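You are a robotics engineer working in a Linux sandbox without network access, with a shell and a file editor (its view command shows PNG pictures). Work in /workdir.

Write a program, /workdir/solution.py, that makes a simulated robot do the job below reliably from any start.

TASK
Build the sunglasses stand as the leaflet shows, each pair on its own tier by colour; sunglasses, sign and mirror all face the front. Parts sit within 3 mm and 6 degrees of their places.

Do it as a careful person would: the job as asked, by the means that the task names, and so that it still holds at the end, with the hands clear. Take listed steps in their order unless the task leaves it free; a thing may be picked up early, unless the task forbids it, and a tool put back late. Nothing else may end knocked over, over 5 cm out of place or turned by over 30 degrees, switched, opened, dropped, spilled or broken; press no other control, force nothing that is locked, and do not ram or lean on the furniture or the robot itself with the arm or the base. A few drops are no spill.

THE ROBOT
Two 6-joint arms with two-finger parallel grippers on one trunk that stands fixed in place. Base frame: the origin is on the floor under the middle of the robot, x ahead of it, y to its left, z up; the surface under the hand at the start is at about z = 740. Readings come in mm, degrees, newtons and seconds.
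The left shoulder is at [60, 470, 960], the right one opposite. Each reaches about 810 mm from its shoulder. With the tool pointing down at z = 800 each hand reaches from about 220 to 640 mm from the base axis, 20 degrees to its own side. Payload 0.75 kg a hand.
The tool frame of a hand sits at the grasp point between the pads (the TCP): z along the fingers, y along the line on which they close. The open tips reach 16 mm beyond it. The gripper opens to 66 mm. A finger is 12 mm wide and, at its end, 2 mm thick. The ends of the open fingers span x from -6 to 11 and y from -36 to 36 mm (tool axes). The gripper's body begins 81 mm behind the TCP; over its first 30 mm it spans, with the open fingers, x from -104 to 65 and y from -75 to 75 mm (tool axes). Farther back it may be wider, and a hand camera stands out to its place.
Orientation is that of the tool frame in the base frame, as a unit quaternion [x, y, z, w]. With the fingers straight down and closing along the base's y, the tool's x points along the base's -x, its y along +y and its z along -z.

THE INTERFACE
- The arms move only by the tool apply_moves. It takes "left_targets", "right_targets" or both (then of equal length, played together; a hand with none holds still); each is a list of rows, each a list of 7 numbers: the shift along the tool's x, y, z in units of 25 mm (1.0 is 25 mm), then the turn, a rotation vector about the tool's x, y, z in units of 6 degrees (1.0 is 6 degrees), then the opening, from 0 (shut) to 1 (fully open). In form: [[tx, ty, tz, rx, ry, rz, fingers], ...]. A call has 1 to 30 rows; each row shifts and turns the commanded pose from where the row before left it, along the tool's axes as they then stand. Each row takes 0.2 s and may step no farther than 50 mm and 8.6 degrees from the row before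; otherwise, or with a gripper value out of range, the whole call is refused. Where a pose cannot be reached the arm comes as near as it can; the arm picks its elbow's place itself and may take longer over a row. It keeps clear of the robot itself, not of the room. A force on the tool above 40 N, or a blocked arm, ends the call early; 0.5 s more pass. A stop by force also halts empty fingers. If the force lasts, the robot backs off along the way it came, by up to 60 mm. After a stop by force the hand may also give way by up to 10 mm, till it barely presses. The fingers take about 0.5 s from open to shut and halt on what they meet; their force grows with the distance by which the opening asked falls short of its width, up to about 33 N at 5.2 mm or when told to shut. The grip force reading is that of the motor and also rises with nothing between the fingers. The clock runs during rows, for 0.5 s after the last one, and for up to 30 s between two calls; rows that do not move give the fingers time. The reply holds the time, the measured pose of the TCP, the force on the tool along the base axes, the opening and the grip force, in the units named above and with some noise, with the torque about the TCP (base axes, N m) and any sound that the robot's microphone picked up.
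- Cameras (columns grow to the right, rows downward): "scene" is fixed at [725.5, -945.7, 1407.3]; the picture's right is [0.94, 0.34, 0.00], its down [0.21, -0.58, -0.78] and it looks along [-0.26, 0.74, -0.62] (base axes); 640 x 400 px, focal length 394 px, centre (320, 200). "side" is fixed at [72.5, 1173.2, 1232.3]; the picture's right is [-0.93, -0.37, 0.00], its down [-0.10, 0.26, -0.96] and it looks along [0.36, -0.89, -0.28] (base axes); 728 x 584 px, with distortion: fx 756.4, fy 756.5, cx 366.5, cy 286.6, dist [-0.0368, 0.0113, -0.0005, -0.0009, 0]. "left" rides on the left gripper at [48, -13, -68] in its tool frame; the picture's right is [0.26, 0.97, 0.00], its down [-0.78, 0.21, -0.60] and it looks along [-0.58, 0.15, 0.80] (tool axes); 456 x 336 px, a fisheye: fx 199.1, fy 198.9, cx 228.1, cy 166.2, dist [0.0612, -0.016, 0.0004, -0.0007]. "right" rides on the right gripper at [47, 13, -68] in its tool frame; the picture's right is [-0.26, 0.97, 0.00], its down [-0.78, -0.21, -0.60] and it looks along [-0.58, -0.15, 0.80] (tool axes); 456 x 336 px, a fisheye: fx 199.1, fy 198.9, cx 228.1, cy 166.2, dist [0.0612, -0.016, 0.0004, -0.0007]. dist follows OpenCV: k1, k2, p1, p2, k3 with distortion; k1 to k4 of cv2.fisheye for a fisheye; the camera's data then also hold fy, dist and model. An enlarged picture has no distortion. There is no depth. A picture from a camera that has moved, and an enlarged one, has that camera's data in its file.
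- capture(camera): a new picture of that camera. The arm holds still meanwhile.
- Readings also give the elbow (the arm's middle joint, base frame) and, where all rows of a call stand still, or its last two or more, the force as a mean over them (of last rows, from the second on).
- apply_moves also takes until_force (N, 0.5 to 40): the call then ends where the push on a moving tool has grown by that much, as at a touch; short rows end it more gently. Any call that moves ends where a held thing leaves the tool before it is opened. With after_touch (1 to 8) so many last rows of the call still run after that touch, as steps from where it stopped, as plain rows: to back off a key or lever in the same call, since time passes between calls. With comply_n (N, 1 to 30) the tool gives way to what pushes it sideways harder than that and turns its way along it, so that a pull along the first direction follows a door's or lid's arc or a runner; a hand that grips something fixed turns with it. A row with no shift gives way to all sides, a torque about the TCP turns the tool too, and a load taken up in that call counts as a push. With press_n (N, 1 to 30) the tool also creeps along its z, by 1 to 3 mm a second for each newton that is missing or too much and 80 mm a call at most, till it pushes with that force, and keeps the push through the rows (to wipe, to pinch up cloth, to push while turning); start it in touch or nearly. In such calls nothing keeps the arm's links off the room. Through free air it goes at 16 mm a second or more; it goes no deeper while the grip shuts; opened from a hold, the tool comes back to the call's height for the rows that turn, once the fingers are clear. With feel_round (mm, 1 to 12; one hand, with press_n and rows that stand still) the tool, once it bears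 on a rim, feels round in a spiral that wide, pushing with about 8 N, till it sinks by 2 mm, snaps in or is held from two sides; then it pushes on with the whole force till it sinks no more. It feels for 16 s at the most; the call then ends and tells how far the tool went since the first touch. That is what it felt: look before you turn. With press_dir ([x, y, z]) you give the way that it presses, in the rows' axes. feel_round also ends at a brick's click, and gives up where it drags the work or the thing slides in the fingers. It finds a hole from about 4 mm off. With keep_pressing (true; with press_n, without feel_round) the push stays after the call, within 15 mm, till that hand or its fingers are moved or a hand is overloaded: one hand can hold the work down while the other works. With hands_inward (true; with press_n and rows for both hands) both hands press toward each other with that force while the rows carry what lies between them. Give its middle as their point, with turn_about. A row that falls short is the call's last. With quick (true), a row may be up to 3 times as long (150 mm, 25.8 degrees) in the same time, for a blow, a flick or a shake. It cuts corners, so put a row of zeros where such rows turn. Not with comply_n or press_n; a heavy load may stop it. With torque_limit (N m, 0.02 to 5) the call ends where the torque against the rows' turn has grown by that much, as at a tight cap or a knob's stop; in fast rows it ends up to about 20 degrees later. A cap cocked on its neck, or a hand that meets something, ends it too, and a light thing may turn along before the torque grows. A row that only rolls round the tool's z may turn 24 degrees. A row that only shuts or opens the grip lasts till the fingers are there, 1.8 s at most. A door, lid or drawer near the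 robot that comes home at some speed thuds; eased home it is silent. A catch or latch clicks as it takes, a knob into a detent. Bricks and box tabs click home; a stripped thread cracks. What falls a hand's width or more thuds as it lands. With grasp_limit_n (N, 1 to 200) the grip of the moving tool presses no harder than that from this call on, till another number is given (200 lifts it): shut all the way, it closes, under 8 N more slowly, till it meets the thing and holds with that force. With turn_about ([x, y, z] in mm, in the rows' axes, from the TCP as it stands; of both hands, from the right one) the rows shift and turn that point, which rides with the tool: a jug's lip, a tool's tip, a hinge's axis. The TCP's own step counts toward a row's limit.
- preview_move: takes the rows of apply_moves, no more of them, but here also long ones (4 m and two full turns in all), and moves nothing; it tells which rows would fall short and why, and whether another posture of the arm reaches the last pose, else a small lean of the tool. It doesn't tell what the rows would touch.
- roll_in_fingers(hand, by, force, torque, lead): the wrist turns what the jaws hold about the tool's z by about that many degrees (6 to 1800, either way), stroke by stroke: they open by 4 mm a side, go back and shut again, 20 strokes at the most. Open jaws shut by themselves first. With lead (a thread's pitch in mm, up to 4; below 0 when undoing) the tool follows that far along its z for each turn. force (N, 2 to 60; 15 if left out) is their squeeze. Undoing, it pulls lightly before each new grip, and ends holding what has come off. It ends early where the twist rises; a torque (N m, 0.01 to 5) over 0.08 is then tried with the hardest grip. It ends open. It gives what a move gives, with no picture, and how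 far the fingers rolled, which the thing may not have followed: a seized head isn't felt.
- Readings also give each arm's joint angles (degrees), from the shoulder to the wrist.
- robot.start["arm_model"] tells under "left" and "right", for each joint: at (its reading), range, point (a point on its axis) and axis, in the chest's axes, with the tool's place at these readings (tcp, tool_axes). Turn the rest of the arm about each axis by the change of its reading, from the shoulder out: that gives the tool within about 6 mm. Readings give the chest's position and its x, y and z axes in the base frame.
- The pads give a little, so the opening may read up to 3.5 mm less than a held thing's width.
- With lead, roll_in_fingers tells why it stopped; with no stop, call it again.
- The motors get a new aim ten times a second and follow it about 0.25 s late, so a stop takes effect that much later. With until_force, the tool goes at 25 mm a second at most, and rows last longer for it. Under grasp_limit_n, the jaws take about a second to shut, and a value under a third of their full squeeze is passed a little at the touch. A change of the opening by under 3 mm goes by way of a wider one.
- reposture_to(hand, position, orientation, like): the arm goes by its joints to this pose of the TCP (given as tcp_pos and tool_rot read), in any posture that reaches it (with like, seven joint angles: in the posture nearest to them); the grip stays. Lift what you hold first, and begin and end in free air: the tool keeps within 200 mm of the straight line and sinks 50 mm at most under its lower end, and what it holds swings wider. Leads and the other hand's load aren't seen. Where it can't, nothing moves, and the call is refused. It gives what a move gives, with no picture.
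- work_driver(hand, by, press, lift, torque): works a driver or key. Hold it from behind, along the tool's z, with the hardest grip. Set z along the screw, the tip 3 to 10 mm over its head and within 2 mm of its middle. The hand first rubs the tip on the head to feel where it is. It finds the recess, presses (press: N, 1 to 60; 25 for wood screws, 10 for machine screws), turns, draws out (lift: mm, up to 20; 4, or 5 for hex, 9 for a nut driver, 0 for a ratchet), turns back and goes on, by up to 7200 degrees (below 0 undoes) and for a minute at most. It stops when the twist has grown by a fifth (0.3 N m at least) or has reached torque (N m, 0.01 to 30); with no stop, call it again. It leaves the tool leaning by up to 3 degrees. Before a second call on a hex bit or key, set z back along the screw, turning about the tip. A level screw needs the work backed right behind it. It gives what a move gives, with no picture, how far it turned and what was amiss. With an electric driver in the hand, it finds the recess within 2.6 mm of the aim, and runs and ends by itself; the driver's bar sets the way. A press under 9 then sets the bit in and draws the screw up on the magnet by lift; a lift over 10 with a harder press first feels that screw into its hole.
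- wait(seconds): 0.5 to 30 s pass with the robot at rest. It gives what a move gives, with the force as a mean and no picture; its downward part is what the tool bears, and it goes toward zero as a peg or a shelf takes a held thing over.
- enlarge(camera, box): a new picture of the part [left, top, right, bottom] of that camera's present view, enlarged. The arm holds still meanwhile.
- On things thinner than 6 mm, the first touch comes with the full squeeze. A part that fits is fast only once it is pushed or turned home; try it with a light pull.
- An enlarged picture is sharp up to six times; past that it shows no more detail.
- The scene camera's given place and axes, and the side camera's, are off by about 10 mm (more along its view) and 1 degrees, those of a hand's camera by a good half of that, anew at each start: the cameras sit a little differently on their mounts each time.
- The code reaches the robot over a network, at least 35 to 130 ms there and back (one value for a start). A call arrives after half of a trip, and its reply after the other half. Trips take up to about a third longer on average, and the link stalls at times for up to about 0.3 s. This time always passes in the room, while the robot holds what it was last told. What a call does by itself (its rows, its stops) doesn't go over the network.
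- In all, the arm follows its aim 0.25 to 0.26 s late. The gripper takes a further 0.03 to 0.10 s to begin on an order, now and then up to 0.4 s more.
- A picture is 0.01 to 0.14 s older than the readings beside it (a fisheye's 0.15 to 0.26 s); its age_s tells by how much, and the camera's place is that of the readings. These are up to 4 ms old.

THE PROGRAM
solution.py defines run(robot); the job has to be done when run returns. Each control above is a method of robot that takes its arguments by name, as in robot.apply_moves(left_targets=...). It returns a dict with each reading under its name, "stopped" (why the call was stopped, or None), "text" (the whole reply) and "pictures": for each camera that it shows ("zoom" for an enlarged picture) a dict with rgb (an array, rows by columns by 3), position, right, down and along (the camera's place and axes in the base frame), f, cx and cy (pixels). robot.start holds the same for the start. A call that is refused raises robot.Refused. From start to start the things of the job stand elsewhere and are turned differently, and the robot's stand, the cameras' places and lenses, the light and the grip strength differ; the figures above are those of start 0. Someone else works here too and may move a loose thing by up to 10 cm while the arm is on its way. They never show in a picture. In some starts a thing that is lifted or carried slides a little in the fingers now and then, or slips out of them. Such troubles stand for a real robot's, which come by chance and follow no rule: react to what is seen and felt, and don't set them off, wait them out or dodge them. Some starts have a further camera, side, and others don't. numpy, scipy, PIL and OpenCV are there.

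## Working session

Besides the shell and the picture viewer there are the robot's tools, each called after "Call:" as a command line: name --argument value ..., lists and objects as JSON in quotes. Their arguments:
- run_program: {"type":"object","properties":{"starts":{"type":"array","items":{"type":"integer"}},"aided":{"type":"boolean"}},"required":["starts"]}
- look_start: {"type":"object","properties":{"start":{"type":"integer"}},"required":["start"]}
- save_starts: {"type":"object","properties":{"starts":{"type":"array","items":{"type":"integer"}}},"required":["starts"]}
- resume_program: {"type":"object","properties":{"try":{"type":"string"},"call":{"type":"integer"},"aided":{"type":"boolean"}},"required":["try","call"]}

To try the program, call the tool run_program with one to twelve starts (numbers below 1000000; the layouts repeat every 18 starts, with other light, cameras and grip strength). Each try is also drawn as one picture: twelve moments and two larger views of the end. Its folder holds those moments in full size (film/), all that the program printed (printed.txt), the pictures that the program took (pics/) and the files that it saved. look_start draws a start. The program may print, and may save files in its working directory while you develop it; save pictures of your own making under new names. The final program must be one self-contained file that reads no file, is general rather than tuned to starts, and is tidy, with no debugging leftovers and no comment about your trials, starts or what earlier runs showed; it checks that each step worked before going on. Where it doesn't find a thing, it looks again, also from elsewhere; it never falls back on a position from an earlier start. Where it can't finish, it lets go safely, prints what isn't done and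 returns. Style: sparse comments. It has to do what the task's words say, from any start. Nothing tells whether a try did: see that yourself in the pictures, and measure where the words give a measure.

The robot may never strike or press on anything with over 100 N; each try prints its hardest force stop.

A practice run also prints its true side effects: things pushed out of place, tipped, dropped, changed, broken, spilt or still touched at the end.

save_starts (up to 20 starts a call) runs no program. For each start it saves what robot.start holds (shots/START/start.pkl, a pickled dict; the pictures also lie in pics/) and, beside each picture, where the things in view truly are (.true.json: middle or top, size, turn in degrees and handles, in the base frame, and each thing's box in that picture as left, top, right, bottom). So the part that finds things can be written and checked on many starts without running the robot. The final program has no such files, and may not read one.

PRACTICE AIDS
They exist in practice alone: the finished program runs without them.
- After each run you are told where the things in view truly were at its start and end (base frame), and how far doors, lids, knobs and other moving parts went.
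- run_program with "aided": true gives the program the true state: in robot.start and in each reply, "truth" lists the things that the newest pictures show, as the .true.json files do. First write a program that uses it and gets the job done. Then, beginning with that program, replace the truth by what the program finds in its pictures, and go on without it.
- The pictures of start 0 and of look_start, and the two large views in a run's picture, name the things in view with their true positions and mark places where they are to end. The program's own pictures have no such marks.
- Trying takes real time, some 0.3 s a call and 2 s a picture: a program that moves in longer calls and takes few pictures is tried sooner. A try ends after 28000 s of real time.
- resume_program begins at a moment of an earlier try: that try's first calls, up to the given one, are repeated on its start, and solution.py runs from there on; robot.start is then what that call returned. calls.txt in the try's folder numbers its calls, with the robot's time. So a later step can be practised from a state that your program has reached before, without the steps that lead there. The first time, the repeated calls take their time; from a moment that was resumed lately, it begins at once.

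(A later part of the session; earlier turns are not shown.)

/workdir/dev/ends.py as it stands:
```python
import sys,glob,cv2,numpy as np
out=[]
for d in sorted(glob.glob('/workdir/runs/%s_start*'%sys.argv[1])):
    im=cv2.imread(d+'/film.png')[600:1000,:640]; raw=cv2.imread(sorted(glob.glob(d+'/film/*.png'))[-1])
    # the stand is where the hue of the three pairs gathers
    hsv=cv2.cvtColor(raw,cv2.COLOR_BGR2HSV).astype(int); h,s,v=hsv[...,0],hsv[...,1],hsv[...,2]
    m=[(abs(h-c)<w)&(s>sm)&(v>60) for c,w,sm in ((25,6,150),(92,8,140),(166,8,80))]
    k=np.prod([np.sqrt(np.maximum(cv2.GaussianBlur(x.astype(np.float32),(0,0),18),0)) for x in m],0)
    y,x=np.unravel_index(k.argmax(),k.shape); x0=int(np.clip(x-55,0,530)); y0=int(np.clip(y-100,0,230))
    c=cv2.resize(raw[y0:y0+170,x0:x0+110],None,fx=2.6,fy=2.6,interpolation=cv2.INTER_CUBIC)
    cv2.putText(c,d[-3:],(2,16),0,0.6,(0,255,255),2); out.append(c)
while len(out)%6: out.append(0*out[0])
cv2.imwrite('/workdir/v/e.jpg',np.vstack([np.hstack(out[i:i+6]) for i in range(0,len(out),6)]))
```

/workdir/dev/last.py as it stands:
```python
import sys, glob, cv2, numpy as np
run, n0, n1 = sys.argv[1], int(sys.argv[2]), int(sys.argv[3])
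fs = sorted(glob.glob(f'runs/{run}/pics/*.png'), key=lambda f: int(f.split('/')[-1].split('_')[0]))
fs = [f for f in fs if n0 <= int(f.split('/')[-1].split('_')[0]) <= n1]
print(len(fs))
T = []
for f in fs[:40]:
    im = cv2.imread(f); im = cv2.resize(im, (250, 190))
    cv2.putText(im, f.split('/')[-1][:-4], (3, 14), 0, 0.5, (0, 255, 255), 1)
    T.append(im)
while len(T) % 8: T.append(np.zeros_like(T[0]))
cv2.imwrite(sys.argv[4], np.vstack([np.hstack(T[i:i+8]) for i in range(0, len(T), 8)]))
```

Call:
run_program --starts '[307,308,309,310,311,312,313,314,315,316,317,318]'

```text
start 307: the program ran to its end; ended at 935 s after 605 calls; force stops 0; side effects: none; picture: runs/051_start307/film.png
truly, at the start (base frame, mm): stand plinth middle [457.0, -35.0, 777.0], turned -68.0 degrees; tier beam middle [362.0, -155.0, 752.0], turned -90.0 degrees; grooved bar middle [639.0, -50.0, 747.0], turned 102.0 degrees; temple bar middle [485.0, -416.0, 748.0], turned -87.0 degrees; show sunglasses middle [395.0, 404.0, 762.0], turned -99.0 degrees; stand post middle [347.0, 148.0, 786.0], turned 27.0 degrees; tier beam middle [346.0, -204.0, 752.0], turned -92.0 degrees; grooved bar middle [611.0, -197.0, 747.0], turned -65.0 degrees; temple bar middle [543.0, -392.0, 748.0], turned -83.0 degrees; show sunglasses middle [293.0, 115.0, 761.0], turned -82.0 degrees; stand post middle [292.0, -48.0, 786.0], turned 99.0 degrees; tier beam middle [352.0, -417.0, 752.0], turned 19.0 degrees; grooved bar middle [728.0, -383.0, 747.0], turned -138.0 degrees; temple bar middle [603.0, -357.0, 748.0], turned -85.0 degrees; show sunglasses middle [519.0, 185.0, 763.0], turned -113.0 degrees; stand post middle [414.0, -270.0, 786.0], turned 14.0 degrees
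truly, at the end (base frame, mm): stand plinth middle [342.0, -75.0, 777.0], turned -69.0 degrees; tier beam middle [367.0, -65.0, 788.0], turned 111.0 degrees; grooved bar middle [306.0, -89.0, 951.0], turned 111.0 degrees; temple bar middle [427.0, -43.0, 874.0], turned 110.0 degrees; show sunglasses middle [306.0, -89.0, 820.0], turned -69.0 degrees; stand post middle [367.0, -65.0, 1002.0], turned 111.0 degrees; tier beam middle [366.0, -65.0, 944.0], turned -69.0 degrees; grooved bar middle [305.0, -87.0, 873.0], turned -69.0 degrees; temple bar middle [427.0, -42.0, 952.0], turned -69.0 degrees; show sunglasses middle [306.0, -89.0, 897.0], turned -70.0 degrees; stand post middle [367.0, -65.0, 846.0], turned -69.0 degrees; tier beam middle [367.0, -65.0, 866.0], turned -69.0 degrees; grooved bar middle [306.0, -88.0, 795.0], turned 111.0 degrees; temple bar middle [427.0, -42.0, 796.0], turned 111.0 degrees; show sunglasses middle [306.0, -89.0, 977.0], turned -69.0 degrees; stand post middle [367.0, -65.0, 924.0], turned -69.0 degrees

start 308: the program ran to its end; ended at 959 s after 616 calls; force stops 0; side effects: none; picture: runs/051_start308/film.png
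truly, at the start (base frame, mm): stand plinth middle [575.0, 31.0, 777.0], turned -87.0 degrees; tier beam middle [355.0, -136.0, 752.0], turned -88.0 degrees; grooved bar middle [422.0, -77.0, 747.0], turned 8.0 degrees; temple bar middle [424.0, -443.0, 748.0], turned 143.0 degrees; show sunglasses middle [351.0, 404.0, 762.0], turned -92.0 degrees; stand post middle [343.0, -11.0, 786.0], turned -112.0 degrees; tier beam middle [458.0, -213.0, 752.0], turned -88.0 degrees; grooved bar middle [681.0, -124.0, 747.0], turned 33.0 degrees; temple bar middle [549.0, -373.0, 748.0], turned -99.0 degrees; show sunglasses middle [377.0, 244.0, 761.0], turned -110.0 degrees; stand post middle [576.0, -183.0, 786.0], turned 165.0 degrees; tier beam middle [345.0, -270.0, 752.0], turned -86.0 degrees; grooved bar middle [710.0, -245.0, 747.0], turned -112.0 degrees; temple bar middle [715.0, -427.0, 748.0], turned -38.0 degrees; show sunglasses middle [521.0, 191.0, 763.0], turned -65.0 degrees; stand post middle [516.0, -126.0, 786.0], turned 3.0 degrees
truly, at the end (base frame, mm): stand plinth middle [359.0, -18.0, 777.0], turned -100.0 degrees; tier beam middle [385.0, -22.0, 866.0], turned -100.0 degrees; grooved bar middle [321.0, -10.0, 795.0], turned -100.0 degrees; temple bar middle [449.0, -34.0, 874.0], turned 81.0 degrees; show sunglasses middle [322.0, -10.0, 820.0], turned -99.0 degrees; stand post middle [385.0, -22.0, 846.0], turned -100.0 degrees; tier beam middle [384.0, -22.0, 788.0], turned -101.0 degrees; grooved bar middle [320.0, -11.0, 951.0], turned 81.0 degrees; temple bar middle [448.0, -34.0, 796.0], turned -101.0 degrees; show sunglasses middle [322.0, -10.0, 897.0], turned -99.0 degrees; stand post middle [384.0, -22.0, 924.0], turned 80.0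 degrees; tier beam middle [384.0, -22.0, 944.0], turned 80.0 degrees; grooved bar middle [321.0, -12.0, 873.0], turned 80.0 degrees; temple bar middle [448.0, -34.0, 952.0], turned 80.0 degrees; show sunglasses middle [321.0, -11.0, 977.0], turned -99.0 degrees; stand post middle [384.0, -22.0, 1002.0], turned -100.0 degrees

start 309: the program ran to its end; ended at 1006 s after 635 calls; force stops 0; side effects: none; picture: runs/051_start309/film.png
truly, at the start (base frame, mm): stand plinth middle [459.0, -16.0, 777.0], turned 180.0 degrees; tier beam middle [396.0, -148.0, 752.0], turned -82.0 degrees; grooved bar middle [627.0, -50.0, 747.0], turned 169.0 degrees; temple bar middle [500.0, -380.0, 748.0], turned -90.0 degrees; show sunglasses middle [378.0, 393.0, 762.0], turned -109.0 degrees; stand post middle [358.0, -73.0, 786.0], turned 174.0 degrees; tier beam middle [351.0, -256.0, 752.0], turned -102.0 degrees; grooved bar middle [611.0, -187.0, 747.0], turned -175.0 degrees; temple bar middle [557.0, -356.0, 748.0], turned -81.0 degrees; show sunglasses middle [286.0, 226.0, 761.0], turned -98.0 degrees; stand post middle [331.0, 33.0, 786.0], turned -171.0 degrees; tier beam middle [378.0, -432.0, 752.0], turned -46.0 degrees; grooved bar middle [679.0, -264.0, 747.0], turned 18.0 degrees; temple bar middle [712.0, -411.0, 748.0], turned -64.0 degrees; show sunglasses middle [444.0, 180.0, 763.0], turned -107.0 degrees; stand post middle [285.0, -65.0, 786.0], turned 30.0 degrees
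truly, at the end (base frame, mm): stand plinth middle [459.0, -16.0, 777.0], turned -180.0 degrees; tier beam middle [459.0, -42.0, 788.0], turned -180.0 degrees; grooved bar middle [458.0, 23.0, 795.0], turned 180.0 degrees; temple bar middle [459.0, -106.0, 796.0], turned 1.0 degrees; show sunglasses middle [458.0, 23.0, 820.0], turned 180.0 degrees; stand post middle [459.0, -42.0, 924.0], turned -180.0 degrees; tier beam middle [459.0, -41.0, 866.0], turned 180.0 degrees; grooved bar middle [459.0, 23.0, 951.0], turned 180.0 degrees; temple bar middle [458.0, -106.0, 874.0], turned -1.0 degrees; show sunglasses middle [459.0, 24.0, 897.0], turned -180.0 degrees; stand post middle [459.0, -42.0, 1002.0], turned -180.0 degrees; tier beam middle [459.0, -41.0, 944.0], turned -180.0 degrees; grooved bar middle [459.0, 24.0, 873.0], turned 0.0 degrees; temple bar middle [459.0, -106.0, 952.0], turned 0.0 degrees; show sunglasses middle [458.0, 23.0, 977.0], turned -180.0 degrees; stand post middle [459.0, -41.0, 846.0], turned 0.0 degrees

start 310: the program ran to its end; ended at 1027 s after 660 calls; force stops 0; side effects: none; picture: runs/051_start310/film.png
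truly, at the start (base frame, mm): stand plinth middle [375.0, -9.0, 777.0], turned 8.0 degrees; tier beam middle [387.0, -160.0, 752.0], turned -88.0 degrees; grooved bar middle [640.0, -299.0, 747.0], turned -172.0 degrees; temple bar middle [478.0, -367.0, 748.0], turned -96.0 degrees; show sunglasses middle [334.0, 369.0, 762.0], turned -70.0 degrees; stand post middle [643.0, -19.0, 786.0], turned -37.0 degrees; tier beam middle [361.0, -215.0, 752.0], turned -92.0 degrees; grooved bar middle [562.0, -137.0, 747.0], turned -100.0 degrees; temple bar middle [539.0, -361.0, 748.0], turned -93.0 degrees; show sunglasses middle [263.0, 210.0, 761.0], turned -91.0 degrees; stand post middle [499.0, -14.0, 786.0], turned 167.0 degrees; tier beam middle [357.0, -282.0, 752.0], turned -105.0 degrees; grooved bar middle [678.0, -448.0, 747.0], turned -144.0 degrees; temple bar middle [668.0, -163.0, 748.0], turned 75.0 degrees; show sunglasses middle [442.0, 168.0, 763.0], turned -62.0 degrees; stand post middle [302.0, -363.0, 786.0], turned -68.0 degrees
truly, at the end (base frame, mm): stand plinth middle [337.0, 52.0, 777.0], turned 8.0 degrees; tier beam middle [333.0, 78.0, 788.0], turned -171.0 degrees; grooved bar middle [344.0, 15.0, 951.0], turned -171.0 degrees; temple bar middle [323.0, 142.0, 796.0], turned 9.0 degrees; show sunglasses middle [343.0, 14.0, 820.0], turned 9.0 degrees; stand post middle [333.0, 79.0, 1002.0], turned 9.0 degrees; tier beam middle [333.0, 79.0, 866.0], turned -171.0 degrees; grooved bar middle [343.0, 14.0, 795.0], turned -172.0 degrees; temple bar middle [323.0, 143.0, 874.0], turned 10.0 degrees; show sunglasses middle [344.0, 15.0, 897.0], turned 9.0 degrees; stand post middle [333.0, 78.0, 846.0], turned -171.0 degrees; tier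 beam middle [333.0, 79.0, 944.0], turned 10.0 degrees; grooved bar middle [344.0, 15.0, 873.0], turned -171.0 degrees; temple bar middle [322.0, 143.0, 952.0], turned 11.0 degrees; show sunglasses middle [343.0, 15.0, 977.0], turned 9.0 degrees; stand post middle [333.0, 79.0, 924.0], turned -171.0 degrees
Setback: the grooved bar is not where it was

start 311: the program ran to its end; ended at 1081 s after 704 calls; force stops 0; side effects: none; picture: runs/051_start311/film.png
truly, at the start (base frame, mm): stand plinth middle [452.0, -144.0, 777.0], turned -87.0 degrees; tier beam middle [361.0, -264.0, 752.0], turned -91.0 degrees; grooved bar middle [406.0, -506.0, 747.0], turned 164.0 degrees; temple bar middle [498.0, -359.0, 748.0], turned 81.0 degrees; show sunglasses middle [301.0, 279.0, 762.0], turned -112.0 degrees; stand post middle [399.0, 79.0, 786.0], turned 148.0 degrees; tier beam middle [362.0, -313.0, 752.0], turned -90.0 degrees; grooved bar middle [630.0, -65.0, 747.0], turned -27.0 degrees; temple bar middle [700.0, -233.0, 748.0], turned 110.0 degrees; show sunglasses middle [314.0, 106.0, 761.0], turned -93.0 degrees; stand post middle [349.0, -20.0, 786.0], turned 127.0 degrees; tier beam middle [361.0, -391.0, 752.0], turned -98.0 degrees; grooved bar middle [573.0, -402.0, 747.0], turned 106.0 degrees; temple bar middle [756.0, -525.0, 748.0], turned -71.0 degrees; show sunglasses middle [548.0, 73.0, 763.0], turned -110.0 degrees; stand post middle [292.0, -211.0, 786.0], turned 94.0 degrees
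truly, at the end (base frame, mm): stand plinth middle [433.0, -94.0, 777.0], turned -86.0 degrees; tier beam middle [459.0, -91.0, 944.0], turned -87.0 degrees; grooved bar middle [394.0, -94.0, 951.0], turned -87.0 degrees; temple bar middle [524.0, -88.0, 796.0], turned 94.0 degrees; show sunglasses middle [395.0, -97.0, 820.0], turned -87.0 degrees; stand post middle [458.0, -91.0, 1002.0], turned -87.0 degrees; tier beam middle [459.0, -91.0, 866.0], turned 93.0 degrees; grooved bar middle [395.0, -96.0, 795.0], turned 94.0 degrees; temple bar middle [523.0, -88.0, 952.0], turned 93.0 degrees; show sunglasses middle [395.0, -95.0, 897.0], turned -87.0 degrees; stand post middle [459.0, -91.0, 924.0], turned -87.0 degrees; tier beam middle [459.0, -92.0, 788.0], turned 94.0 degrees; grooved bar middle [394.0, -95.0, 873.0], turned -87.0 degrees; temple bar middle [524.0, -88.0, 874.0], turned 93.0 degrees; show sunglasses middle [394.0, -95.0, 977.0], turned -87.0 degrees; stand post middle [459.0, -92.0, 846.0], turned -86.0 degrees
Setback: the plinth is not where it was

start 312: the program ran to its end; ended at 1194 s after 760 calls; force stops 0; side effects: none; picture: runs/051_start312/film.png
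truly, at the start (base frame, mm): stand plinth middle [466.0, -90.0, 777.0], turned -1.0 degrees; tier beam middle [411.0, -246.0, 752.0], turned -91.0 degrees; grooved bar middle [582.0, -186.0, 747.0], turned -89.0 degrees; temple bar middle [715.0, -421.0, 748.0], turned 10.0 degrees; show sunglasses middle [346.0, 261.0, 762.0], turned -113.0 degrees; stand post middle [605.0, 79.0, 786.0], turned -52.0 degrees; tier beam middle [726.0, -235.0, 752.0], turned 1.0 degrees; grooved bar middle [491.0, -472.0, 747.0], turned 106.0 degrees; temple bar middle [581.0, -475.0, 748.0], turned -82.0 degrees; show sunglasses middle [368.0, 54.0, 761.0], turned -80.0 degrees; stand post middle [334.0, -66.0, 786.0], turned -79.0 degrees; tier beam middle [349.0, -471.0, 752.0], turned -176.0 degrees; grooved bar middle [644.0, -300.0, 747.0], turned -96.0 degrees; temple bar middle [703.0, -526.0, 748.0], turned 26.0 degrees; show sunglasses middle [505.0, 133.0, 763.0], turned -124.0 degrees; stand post middle [325.0, -186.0, 786.0], turned 43.0 degrees
truly, at the end (base frame, mm): stand plinth middle [342.0, 9.0, 777.0], turned -2.0 degrees; tier beam middle [343.0, 35.0, 866.0], turned 178.0 degrees; grooved bar middle [341.0, -29.0, 873.0], turned 178.0 degrees; temple bar middle [345.0, 100.0, 952.0], turned 178.0 degrees; show sunglasses middle [341.0, -28.0, 820.0], turned -2.0 degrees; stand post middle [343.0, 35.0, 1002.0], turned -2.0 degrees; tier beam middle [343.0, 36.0, 944.0], turned -2.0 degrees; grooved bar middle [340.0, -29.0, 795.0], turned -2.0 degrees; temple bar middle [345.0, 100.0, 874.0], turned -2.0 degrees; show sunglasses middle [339.0, -28.0, 897.0], turned -2.0 degrees; stand post middle [343.0, 35.0, 846.0], turned 178.0 degrees; tier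 beam middle [343.0, 36.0, 788.0], turned 178.0 degrees; grooved bar middle [340.0, -29.0, 951.0], turned 178.0 degrees; temple bar middle [346.0, 100.0, 796.0], turned 178.0 degrees; show sunglasses middle [341.0, -29.0, 977.0], turned -2.0 degrees; stand post middle [343.0, 35.0, 924.0], turned -2.0 degrees
Setback: the teal sunglasses is not where it was
Setback: the teal sunglasses is out of reach
Setback: the teal sunglasses is out of reach
Setback: the teal sunglasses is out of reach

start 313: the program ran to its end; ended at 701 s after 433 calls; force stops 0; side effects: none; picture: runs/051_start313/film.png
truly, at the start (base frame, mm): stand plinth middle [631.0, -99.0, 777.0], turned 0.0 degrees; tier beam middle [372.0, -220.0, 752.0], turned 117.0 degrees; grooved bar middle [505.0, -247.0, 747.0], turned -95.0 degrees; temple bar middle [474.0, -511.0, 748.0], turned -86.0 degrees; show sunglasses middle [316.0, 268.0, 762.0], turned -91.0 degrees; stand post middle [386.0, -18.0, 786.0], turned -110.0 degrees; tier beam middle [373.0, -322.0, 752.0], turned -91.0 degrees; grooved bar middle [680.0, -246.0, 747.0], turned 167.0 degrees; temple bar middle [545.0, -482.0, 748.0], turned -84.0 degrees; show sunglasses middle [290.0, 37.0, 761.0], turned -95.0 degrees; stand post middle [315.0, -115.0, 786.0], turned -159.0 degrees; tier beam middle [371.0, -382.0, 752.0], turned -100.0 degrees; grooved bar middle [732.0, -401.0, 747.0], turned 123.0 degrees; temple bar middle [593.0, -470.0, 748.0], turned -90.0 degrees; show sunglasses middle [441.0, 94.0, 763.0], turned -78.0 degrees; stand post middle [518.0, -110.0, 786.0], turned -57.0 degrees
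truly, at the end (base frame, mm): stand plinth middle [498.0, -179.0, 777.0], turned 1.0 degrees; tier beam middle [386.0, -609.0, 752.0], turned 48.0 degrees; grooved bar middle [498.0, -239.0, 793.0], turned -180.0 degrees; temple bar middle [496.0, -88.0, 796.0], turned -179.0 degrees; show sunglasses middle [316.0, 268.0, 762.0], turned -91.0 degrees; stand post middle [386.0, -18.0, 786.0], turned -110.0 degrees; tier beam middle [498.0, -153.0, 788.0], turned 1.0 degrees; grooved bar middle [655.0, -621.0, 747.0], turned -168.0 degrees; temple bar middle [545.0, -482.0, 748.0], turned -84.0 degrees; show sunglasses middle [290.0, 37.0, 761.0], turned -95.0 degrees; stand post middle [315.0, -115.0, 786.0], turned -159.0 degrees; tier beam middle [371.0, -382.0, 752.0], turned -100.0 degrees; grooved bar middle [732.0, -401.0, 747.0], turned 123.0 degrees; temple bar middle [593.0, -470.0, 748.0], turned -90.0 degrees; show sunglasses middle [441.0, 94.0, 763.0], turned -78.0 degrees; stand post middle [344.0, -210.0, 786.0], turned 157.0 degrees
Setback: the right arm was stopped on its way
Setback: the temple bar is not where it was
Setback: the right arm was stopped
Not done: not found: grooved bar. Still to fit: grooved bar, yellow sunglasses, post, beam, temple bar, grooved bar, teal sunglasses, post, beam, temple bar, grooved bar, pink sunglasses, post, cap, mirror.

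start 314: the program ran to its end; ended at 1069 s after 684 calls; force stops 0; side effects: none; picture: runs/051_start314/film.png
truly, at the start (base frame, mm): stand plinth middle [494.0, -95.0, 777.0], turned -176.0 degrees; tier beam middle [362.0, -255.0, 752.0], turned -90.0 degrees; grooved bar middle [319.0, -543.0, 747.0], turned 175.0 degrees; temple bar middle [453.0, -523.0, 748.0], turned 86.0 degrees; show sunglasses middle [334.0, 280.0, 762.0], turned -87.0 degrees; stand post middle [525.0, 82.0, 786.0], turned 18.0 degrees; tier beam middle [343.0, -309.0, 752.0], turned 92.0 degrees; grooved bar middle [339.0, -169.0, 747.0], turned -8.0 degrees; temple bar middle [551.0, -475.0, 748.0], turned -120.0 degrees; show sunglasses middle [290.0, 56.0, 761.0], turned -80.0 degrees; stand post middle [356.0, 51.0, 786.0], turned -37.0 degrees; tier beam middle [367.0, -373.0, 752.0], turned -84.0 degrees; grooved bar middle [648.0, -117.0, 747.0], turned 142.0 degrees; temple bar middle [719.0, -310.0, 748.0], turned 79.0 degrees; show sunglasses middle [482.0, 100.0, 763.0], turned -86.0 degrees; stand post middle [315.0, -448.0, 786.0], turned -160.0 degrees
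truly, at the end (base frame, mm): stand plinth middle [329.0, -110.0, 777.0], turned -178.0 degrees; tier beam middle [331.0, -136.0, 944.0], turned -179.0 degrees; grooved bar middle [327.0, -71.0, 873.0], turned 2.0 degrees; temple bar middle [333.0, -200.0, 874.0], turned -177.0 degrees; show sunglasses middle [329.0, -72.0, 820.0], turned -178.0 degrees; stand post middle [330.0, -136.0, 1002.0], turned 2.0 degrees; tier beam middle [330.0, -136.0, 866.0], turned 3.0 degrees; grooved bar middle [328.0, -72.0, 795.0], turned 2.0 degrees; temple bar middle [333.0, -201.0, 796.0], turned 1.0 degrees; show sunglasses middle [328.0, -71.0, 897.0], turned -178.0 degrees; stand post middle [330.0, -136.0, 924.0], turned 2.0 degrees; tier beam middle [330.0, -136.0, 788.0], turned -178.0 degrees; grooved bar middle [329.0, -71.0, 951.0], turned -178.0 degrees; temple bar middle [331.0, -201.0, 952.0], turned 180.0 degrees; show sunglasses middle [329.0, -73.0, 977.0], turned -178.0 degrees; stand post middle [330.0, -136.0, 846.0], turned -178.0 degrees

start 315: the program ran to its end; ended at 1428 s after 865 calls; force stops 0; side effects: none; picture: runs/051_start315/film.png
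truly, at the start (base frame, mm): stand plinth middle [577.0, 121.0, 777.0], turned -5.0 degrees; tier beam middle [353.0, -58.0, 752.0], turned -92.0 degrees; grooved bar middle [432.0, 80.0, 747.0], turned 1.0 degrees; temple bar middle [433.0, -279.0, 748.0], turned 123.0 degrees; show sunglasses middle [298.0, 454.0, 762.0], turned -87.0 degrees; stand post middle [404.0, 168.0, 786.0], turned -15.0 degrees; tier beam middle [366.0, -119.0, 752.0], turned -93.0 degrees; grooved bar middle [535.0, -68.0, 747.0], turned -57.0 degrees; temple bar middle [538.0, -395.0, 748.0], turned -2.0 degrees; show sunglasses middle [289.0, 288.0, 761.0], turned -101.0 degrees; stand post middle [607.0, 331.0, 786.0], turned 134.0 degrees; tier beam middle [362.0, -171.0, 752.0], turned -90.0 degrees; grooved bar middle [619.0, -71.0, 747.0], turned 90.0 degrees; temple bar middle [698.0, -133.0, 748.0], turned -114.0 degrees; show sunglasses middle [444.0, 289.0, 763.0], turned -89.0 degrees; stand post middle [318.0, 22.0, 786.0], turned -161.0 degrees
truly, at the end (base frame, mm): stand plinth middle [578.0, 121.0, 777.0], turned -5.0 degrees; tier beam middle [580.0, 147.0, 944.0], turned 175.0 degrees; grooved bar middle [574.0, 82.0, 795.0], turned -5.0 degrees; temple bar middle [585.0, 211.0, 796.0], turned 176.0 degrees; show sunglasses middle [574.0, 84.0, 820.0], turned -5.0 degrees; stand post middle [580.0, 147.0, 846.0], turned -5.0 degrees; tier beam middle [580.0, 147.0, 788.0], turned -5.0 degrees; grooved bar middle [574.0, 83.0, 873.0], turned -5.0 degrees; temple bar middle [586.0, 212.0, 874.0], turned 175.0 degrees; show sunglasses middle [574.0, 84.0, 897.0], turned -5.0 degrees; stand post middle [580.0, 147.0, 924.0], turned 175.0 degrees; tier beam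 middle [580.0, 147.0, 866.0], turned -5.0 degrees; grooved bar middle [574.0, 83.0, 951.0], turned 175.0 degrees; temple bar middle [586.0, 212.0, 952.0], turned -5.0 degrees; show sunglasses middle [575.0, 83.0, 977.0], turned -5.0 degrees; stand post middle [580.0, 147.0, 1002.0], turned -5.0 degrees
Setback: the left arm was stopped
Setback: the temple bar has gone
Setback: the fingers missed the beam
Setback: the beam is not where it was
Setback: the temple bar has slid in the fingers

start 316: the program ran to its end; ended at 1213 s after 773 calls; force stops 0; side effects: none; picture: runs/051_start316/film.png
truly, at the start (base frame, mm): stand plinth middle [446.0, -86.0, 777.0], turned 87.0 degrees; tier beam middle [322.0, -506.0, 752.0], turned 133.0 degrees; grooved bar middle [617.0, 12.0, 747.0], turned -88.0 degrees; temple bar middle [449.0, -490.0, 748.0], turned -79.0 degrees; show sunglasses middle [459.0, 312.0, 762.0], turned -119.0 degrees; stand post middle [519.0, 113.0, 786.0], turned 148.0 degrees; tier beam middle [354.0, -302.0, 752.0], turned -93.0 degrees; grooved bar middle [378.0, -217.0, 747.0], turned -151.0 degrees; temple bar middle [522.0, -430.0, 748.0], turned -99.0 degrees; show sunglasses middle [307.0, 133.0, 761.0], turned -98.0 degrees; stand post middle [609.0, -156.0, 786.0], turned 87.0 degrees; tier beam middle [344.0, -360.0, 752.0], turned -82.0 degrees; grooved bar middle [535.0, -242.0, 747.0], turned 57.0 degrees; temple bar middle [733.0, -438.0, 748.0], turned 72.0 degrees; show sunglasses middle [446.0, 115.0, 763.0], turned -98.0 degrees; stand post middle [300.0, -138.0, 786.0], turned -74.0 degrees
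truly, at the end (base frame, mm): stand plinth middle [446.0, -86.0, 777.0], turned 87.0 degrees; tier beam middle [420.0, -85.0, 944.0], turned -92.0 degrees; grooved bar middle [485.0, -88.0, 951.0], turned -93.0 degrees; temple bar middle [356.0, -82.0, 796.0], turned -92.0 degrees; show sunglasses middle [484.0, -88.0, 820.0], turned 87.0 degrees; stand post middle [420.0, -85.0, 1002.0], turned 87.0 degrees; tier beam middle [420.0, -84.0, 866.0], turned -92.0 degrees; grooved bar middle [485.0, -87.0, 873.0], turned -92.0 degrees; temple bar middle [356.0, -81.0, 874.0], turned 88.0 degrees; show sunglasses middle [485.0, -86.0, 897.0], turned 87.0 degrees; stand post middle [420.0, -85.0, 924.0], turned 87.0 degrees; tier beam middle [420.0, -85.0, 788.0], turned 88.0 degrees; grooved bar middle [486.0, -87.0, 795.0], turned 87.0 degrees; temple bar middle [355.0, -83.0, 952.0], turned 87.0 degrees; show sunglasses middle [484.0, -89.0, 977.0], turned 88.0 degrees; stand post middle [420.0, -85.0, 846.0], turned 88.0 degrees

start 317: the program ran to its end; ended at 1123 s after 680 calls; force stops 0; side effects: none; picture: runs/051_start317/film.png
truly, at the start (base frame, mm): stand plinth middle [499.0, 6.0, 777.0], turned -5.0 degrees; tier beam middle [347.0, -131.0, 752.0], turned 95.0 degrees; grooved bar middle [507.0, -197.0, 747.0], turned -83.0 degrees; temple bar middle [666.0, -130.0, 748.0], turned 54.0 degrees; show sunglasses middle [358.0, 385.0, 762.0], turned -103.0 degrees; stand post middle [352.0, 83.0, 786.0], turned 33.0 degrees; tier beam middle [371.0, -211.0, 752.0], turned -90.0 degrees; grooved bar middle [740.0, -292.0, 747.0], turned -159.0 degrees; temple bar middle [533.0, -405.0, 748.0], turned -98.0 degrees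; show sunglasses middle [344.0, 206.0, 761.0], turned -109.0 degrees; stand post middle [382.0, 14.0, 786.0], turned -33.0 degrees; tier beam middle [357.0, -265.0, 752.0], turned -92.0 degrees; grooved bar middle [329.0, -371.0, 747.0], turned 29.0 degrees; temple bar middle [750.0, -377.0, 748.0], turned -3.0 degrees; show sunglasses middle [499.0, 196.0, 763.0], turned -90.0 degrees; stand post middle [284.0, 45.0, 786.0], turned -11.0 degrees
truly, at the end (base frame, mm): stand plinth middle [331.0, 31.0, 777.0], turned -7.0 degrees; tier beam middle [334.0, 57.0, 788.0], turned 173.0 degrees; grooved bar middle [326.0, -7.0, 795.0], turned 173.0 degrees; temple bar middle [341.0, 122.0, 874.0], turned 174.0 degrees; show sunglasses middle [327.0, -7.0, 820.0], turned -5.0 degrees; stand post middle [334.0, 57.0, 924.0], turned 173.0 degrees; tier beam middle [334.0, 58.0, 866.0], turned 173.0 degrees; grooved bar middle [327.0, -7.0, 951.0], turned 173.0 degrees; temple bar middle [341.0, 122.0, 796.0], turned -5.0 degrees; show sunglasses middle [326.0, -6.0, 897.0], turned -6.0 degrees; stand post middle [334.0, 58.0, 1002.0], turned -7.0 degrees; tier beam middle [334.0, 58.0, 944.0], turned 174.0 degrees; grooved bar middle [326.0, -6.0, 873.0], turned 173.0 degrees; temple bar middle [341.0, 122.0, 952.0], turned 174.0 degrees; show sunglasses middle [327.0, -6.0, 977.0], turned -6.0 degrees; stand post middle [334.0, 57.0, 846.0], turned 173.0 degrees

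start 318: the program ran to its end; ended at 1092 s after 672 calls; force stops 0; side effects: none; picture: runs/051_start318/film.png
truly, at the start (base frame, mm): stand plinth middle [438.0, 26.0, 777.0], turned 86.0 degrees; tier beam middle [400.0, -105.0, 752.0], turned -109.0 degrees; grooved bar middle [557.0, -194.0, 747.0], turned 118.0 degrees; temple bar middle [485.0, -370.0, 748.0], turned -90.0 degrees; show sunglasses middle [299.0, 370.0, 762.0], turned -118.0 degrees; stand post middle [393.0, 344.0, 786.0], turned 103.0 degrees; tier beam middle [364.0, -203.0, 752.0], turned -80.0 degrees; grooved bar middle [689.0, -271.0, 747.0], turned -149.0 degrees; temple bar middle [549.0, -370.0, 748.0], turned -88.0 degrees; show sunglasses middle [303.0, 149.0, 761.0], turned -83.0 degrees; stand post middle [578.0, -76.0, 786.0], turned -132.0 degrees; tier beam middle [343.0, -377.0, 752.0], turned 168.0 degrees; grooved bar middle [600.0, 65.0, 747.0], turned 46.0 degrees; temple bar middle [657.0, -406.0, 748.0], turned -45.0 degrees; show sunglasses middle [449.0, 186.0, 763.0], turned -90.0 degrees; stand post middle [281.0, -66.0, 786.0], turned 25.0 degrees
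truly, at the end (base frame, mm): stand plinth middle [356.0, 59.0, 777.0], turned 88.0 degrees; tier beam middle [330.0, 60.0, 788.0], turned -92.0 degrees; grooved bar middle [394.0, 58.0, 795.0], turned 87.0 degrees; temple bar middle [265.0, 62.0, 952.0], turned -92.0 degrees; show sunglasses middle [394.0, 59.0, 820.0], turned 88.0 degrees; stand post middle [330.0, 60.0, 846.0], turned 88.0 degrees; tier beam middle [330.0, 60.0, 944.0], turned 88.0 degrees; grooved bar middle [394.0, 58.0, 873.0], turned -92.0 degrees; temple bar middle [265.0, 62.0, 796.0], turned 89.0 degrees; show sunglasses middle [394.0, 57.0, 897.0], turned 88.0 degrees; stand post middle [329.0, 60.0, 1002.0], turned -92.0 degrees; tier beam middle [329.0, 60.0, 866.0], turned 88.0 degrees; grooved bar middle [394.0, 58.0, 951.0], turned -92.0 degrees; temple bar middle [264.0, 63.0, 874.0], turned 88.0 degrees; show sunglasses middle [394.0, 57.0, 977.0], turned 88.0 degrees; stand post middle [329.0, 60.0, 924.0], turned -92.0 degrees
```

```bash
cd /workdir; cmp solution.py dev/solution_051.py && echo same; python dev/ends.py 051; N=$(grep -c . runs/051_start313/calls.txt); echo $N; cat > dev/sign.py <<'EOF'
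import sys, glob, cv2, numpy as np
T = []
for run in sorted(glob.glob('runs/%s_*' % sys.argv[1])):
    fs = sorted(glob.glob(run + '/pics/*.png'), key=lambda f: int(f.split('/')[-1].split('_')[0]))[20:130]
    S = []
    for f in fs:
        im = cv2.imread(f)[::3, ::3].astype(int)
        b, g, r = im[..., 0], im[..., 1], im[..., 2]
        red = (r > 60) & (g < 0.36 * r) & (b < 0.45 * r)
        S.append(red.mean())
    S = np.array(S)
    i = int(np.flatnonzero(S > 0.012)[0]) if (S > 0.012).any() else 0
    j = i
    while j + 1 < len(S) and S[j + 1] > 0.006: j += 1
    for k in (max(j - 2, 0), max(j - 1, 0), j):
        im = cv2.resize(cv2.imread(fs[k]), (300, 225))
        cv2.putText(im, run[-3:] + ' ' + fs[k].split('/')[-1][:3], (3, 16), 0, 0.55, (0, 255, 255), 2)
        T.append(im)
cv2.imwrite('v/b.jpg', np.vstack([np.hstack(T[i:i+6]) for i in range(0, len(T), 6)]))
EOF
python dev/sign.py 051; python dev/last.py 051_start313 235 345 v/a.jpg
```

```text
same
433
37
```

View /workdir/v/e.jpg

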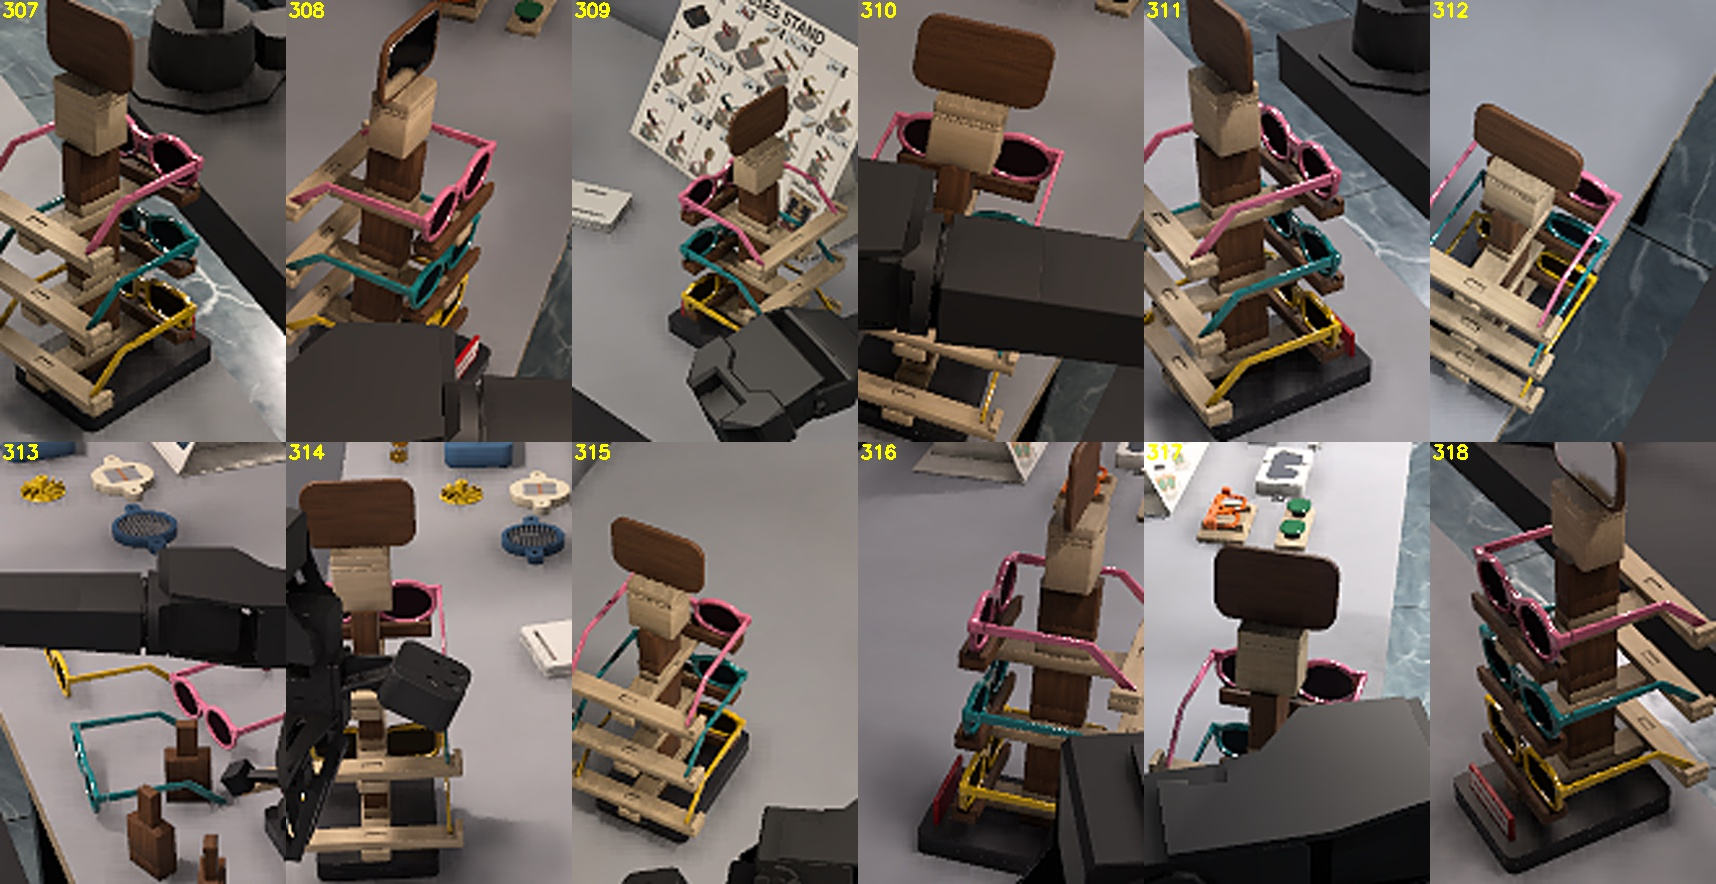

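View /workdir/v/b.jpg

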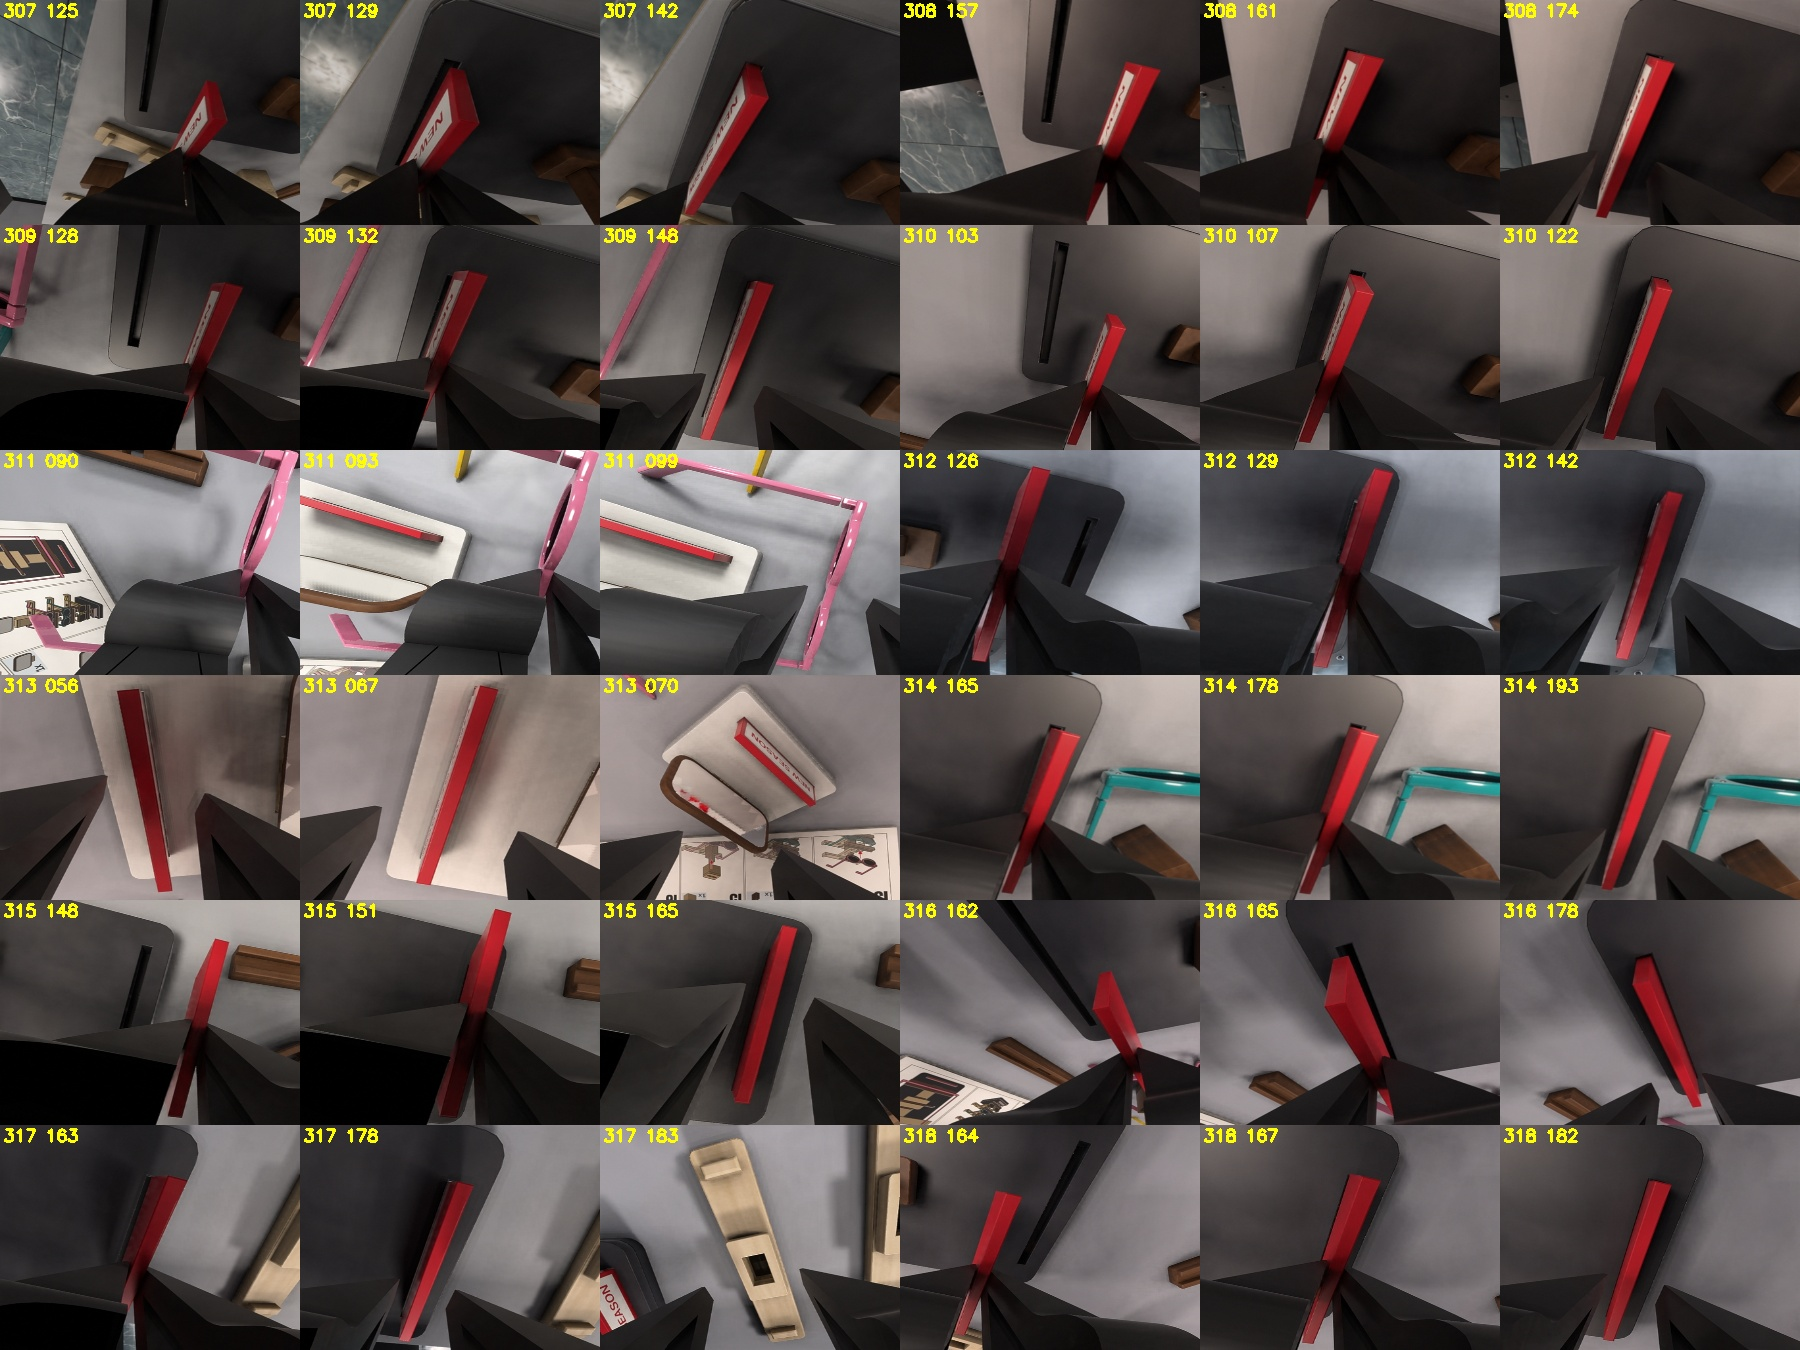

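View /workdir/v/a.jpg

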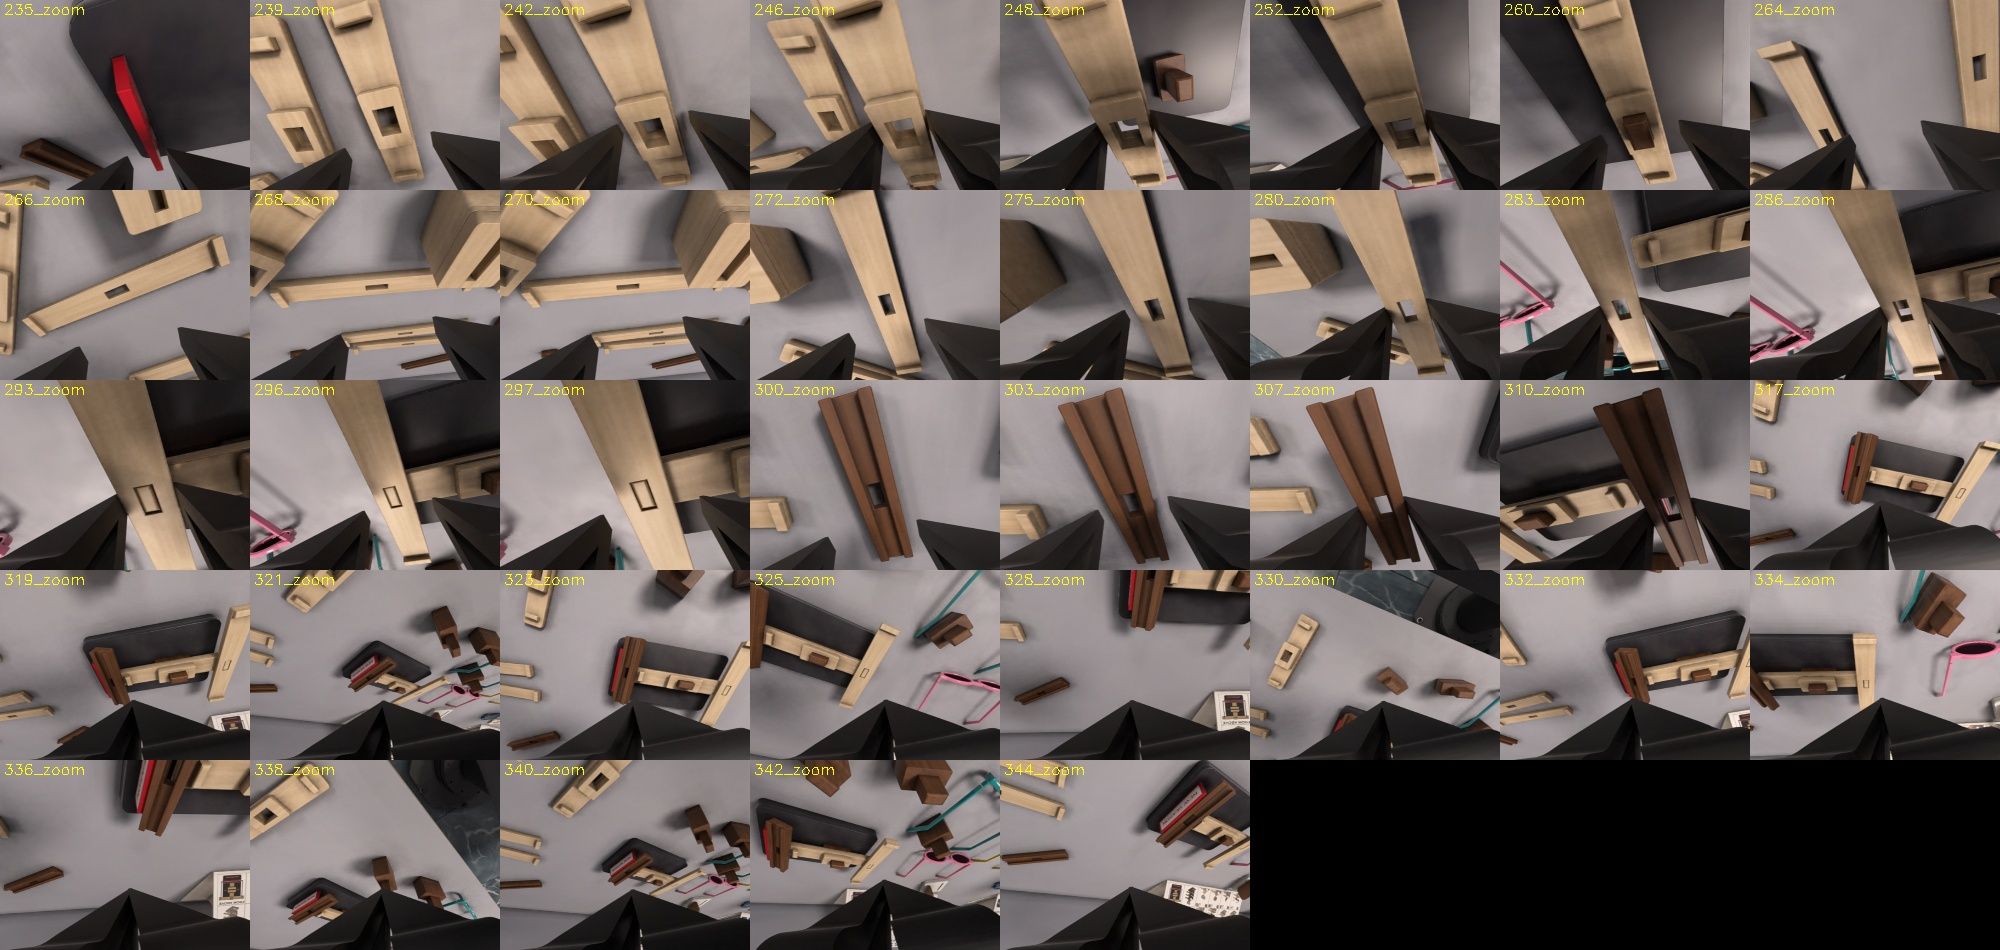

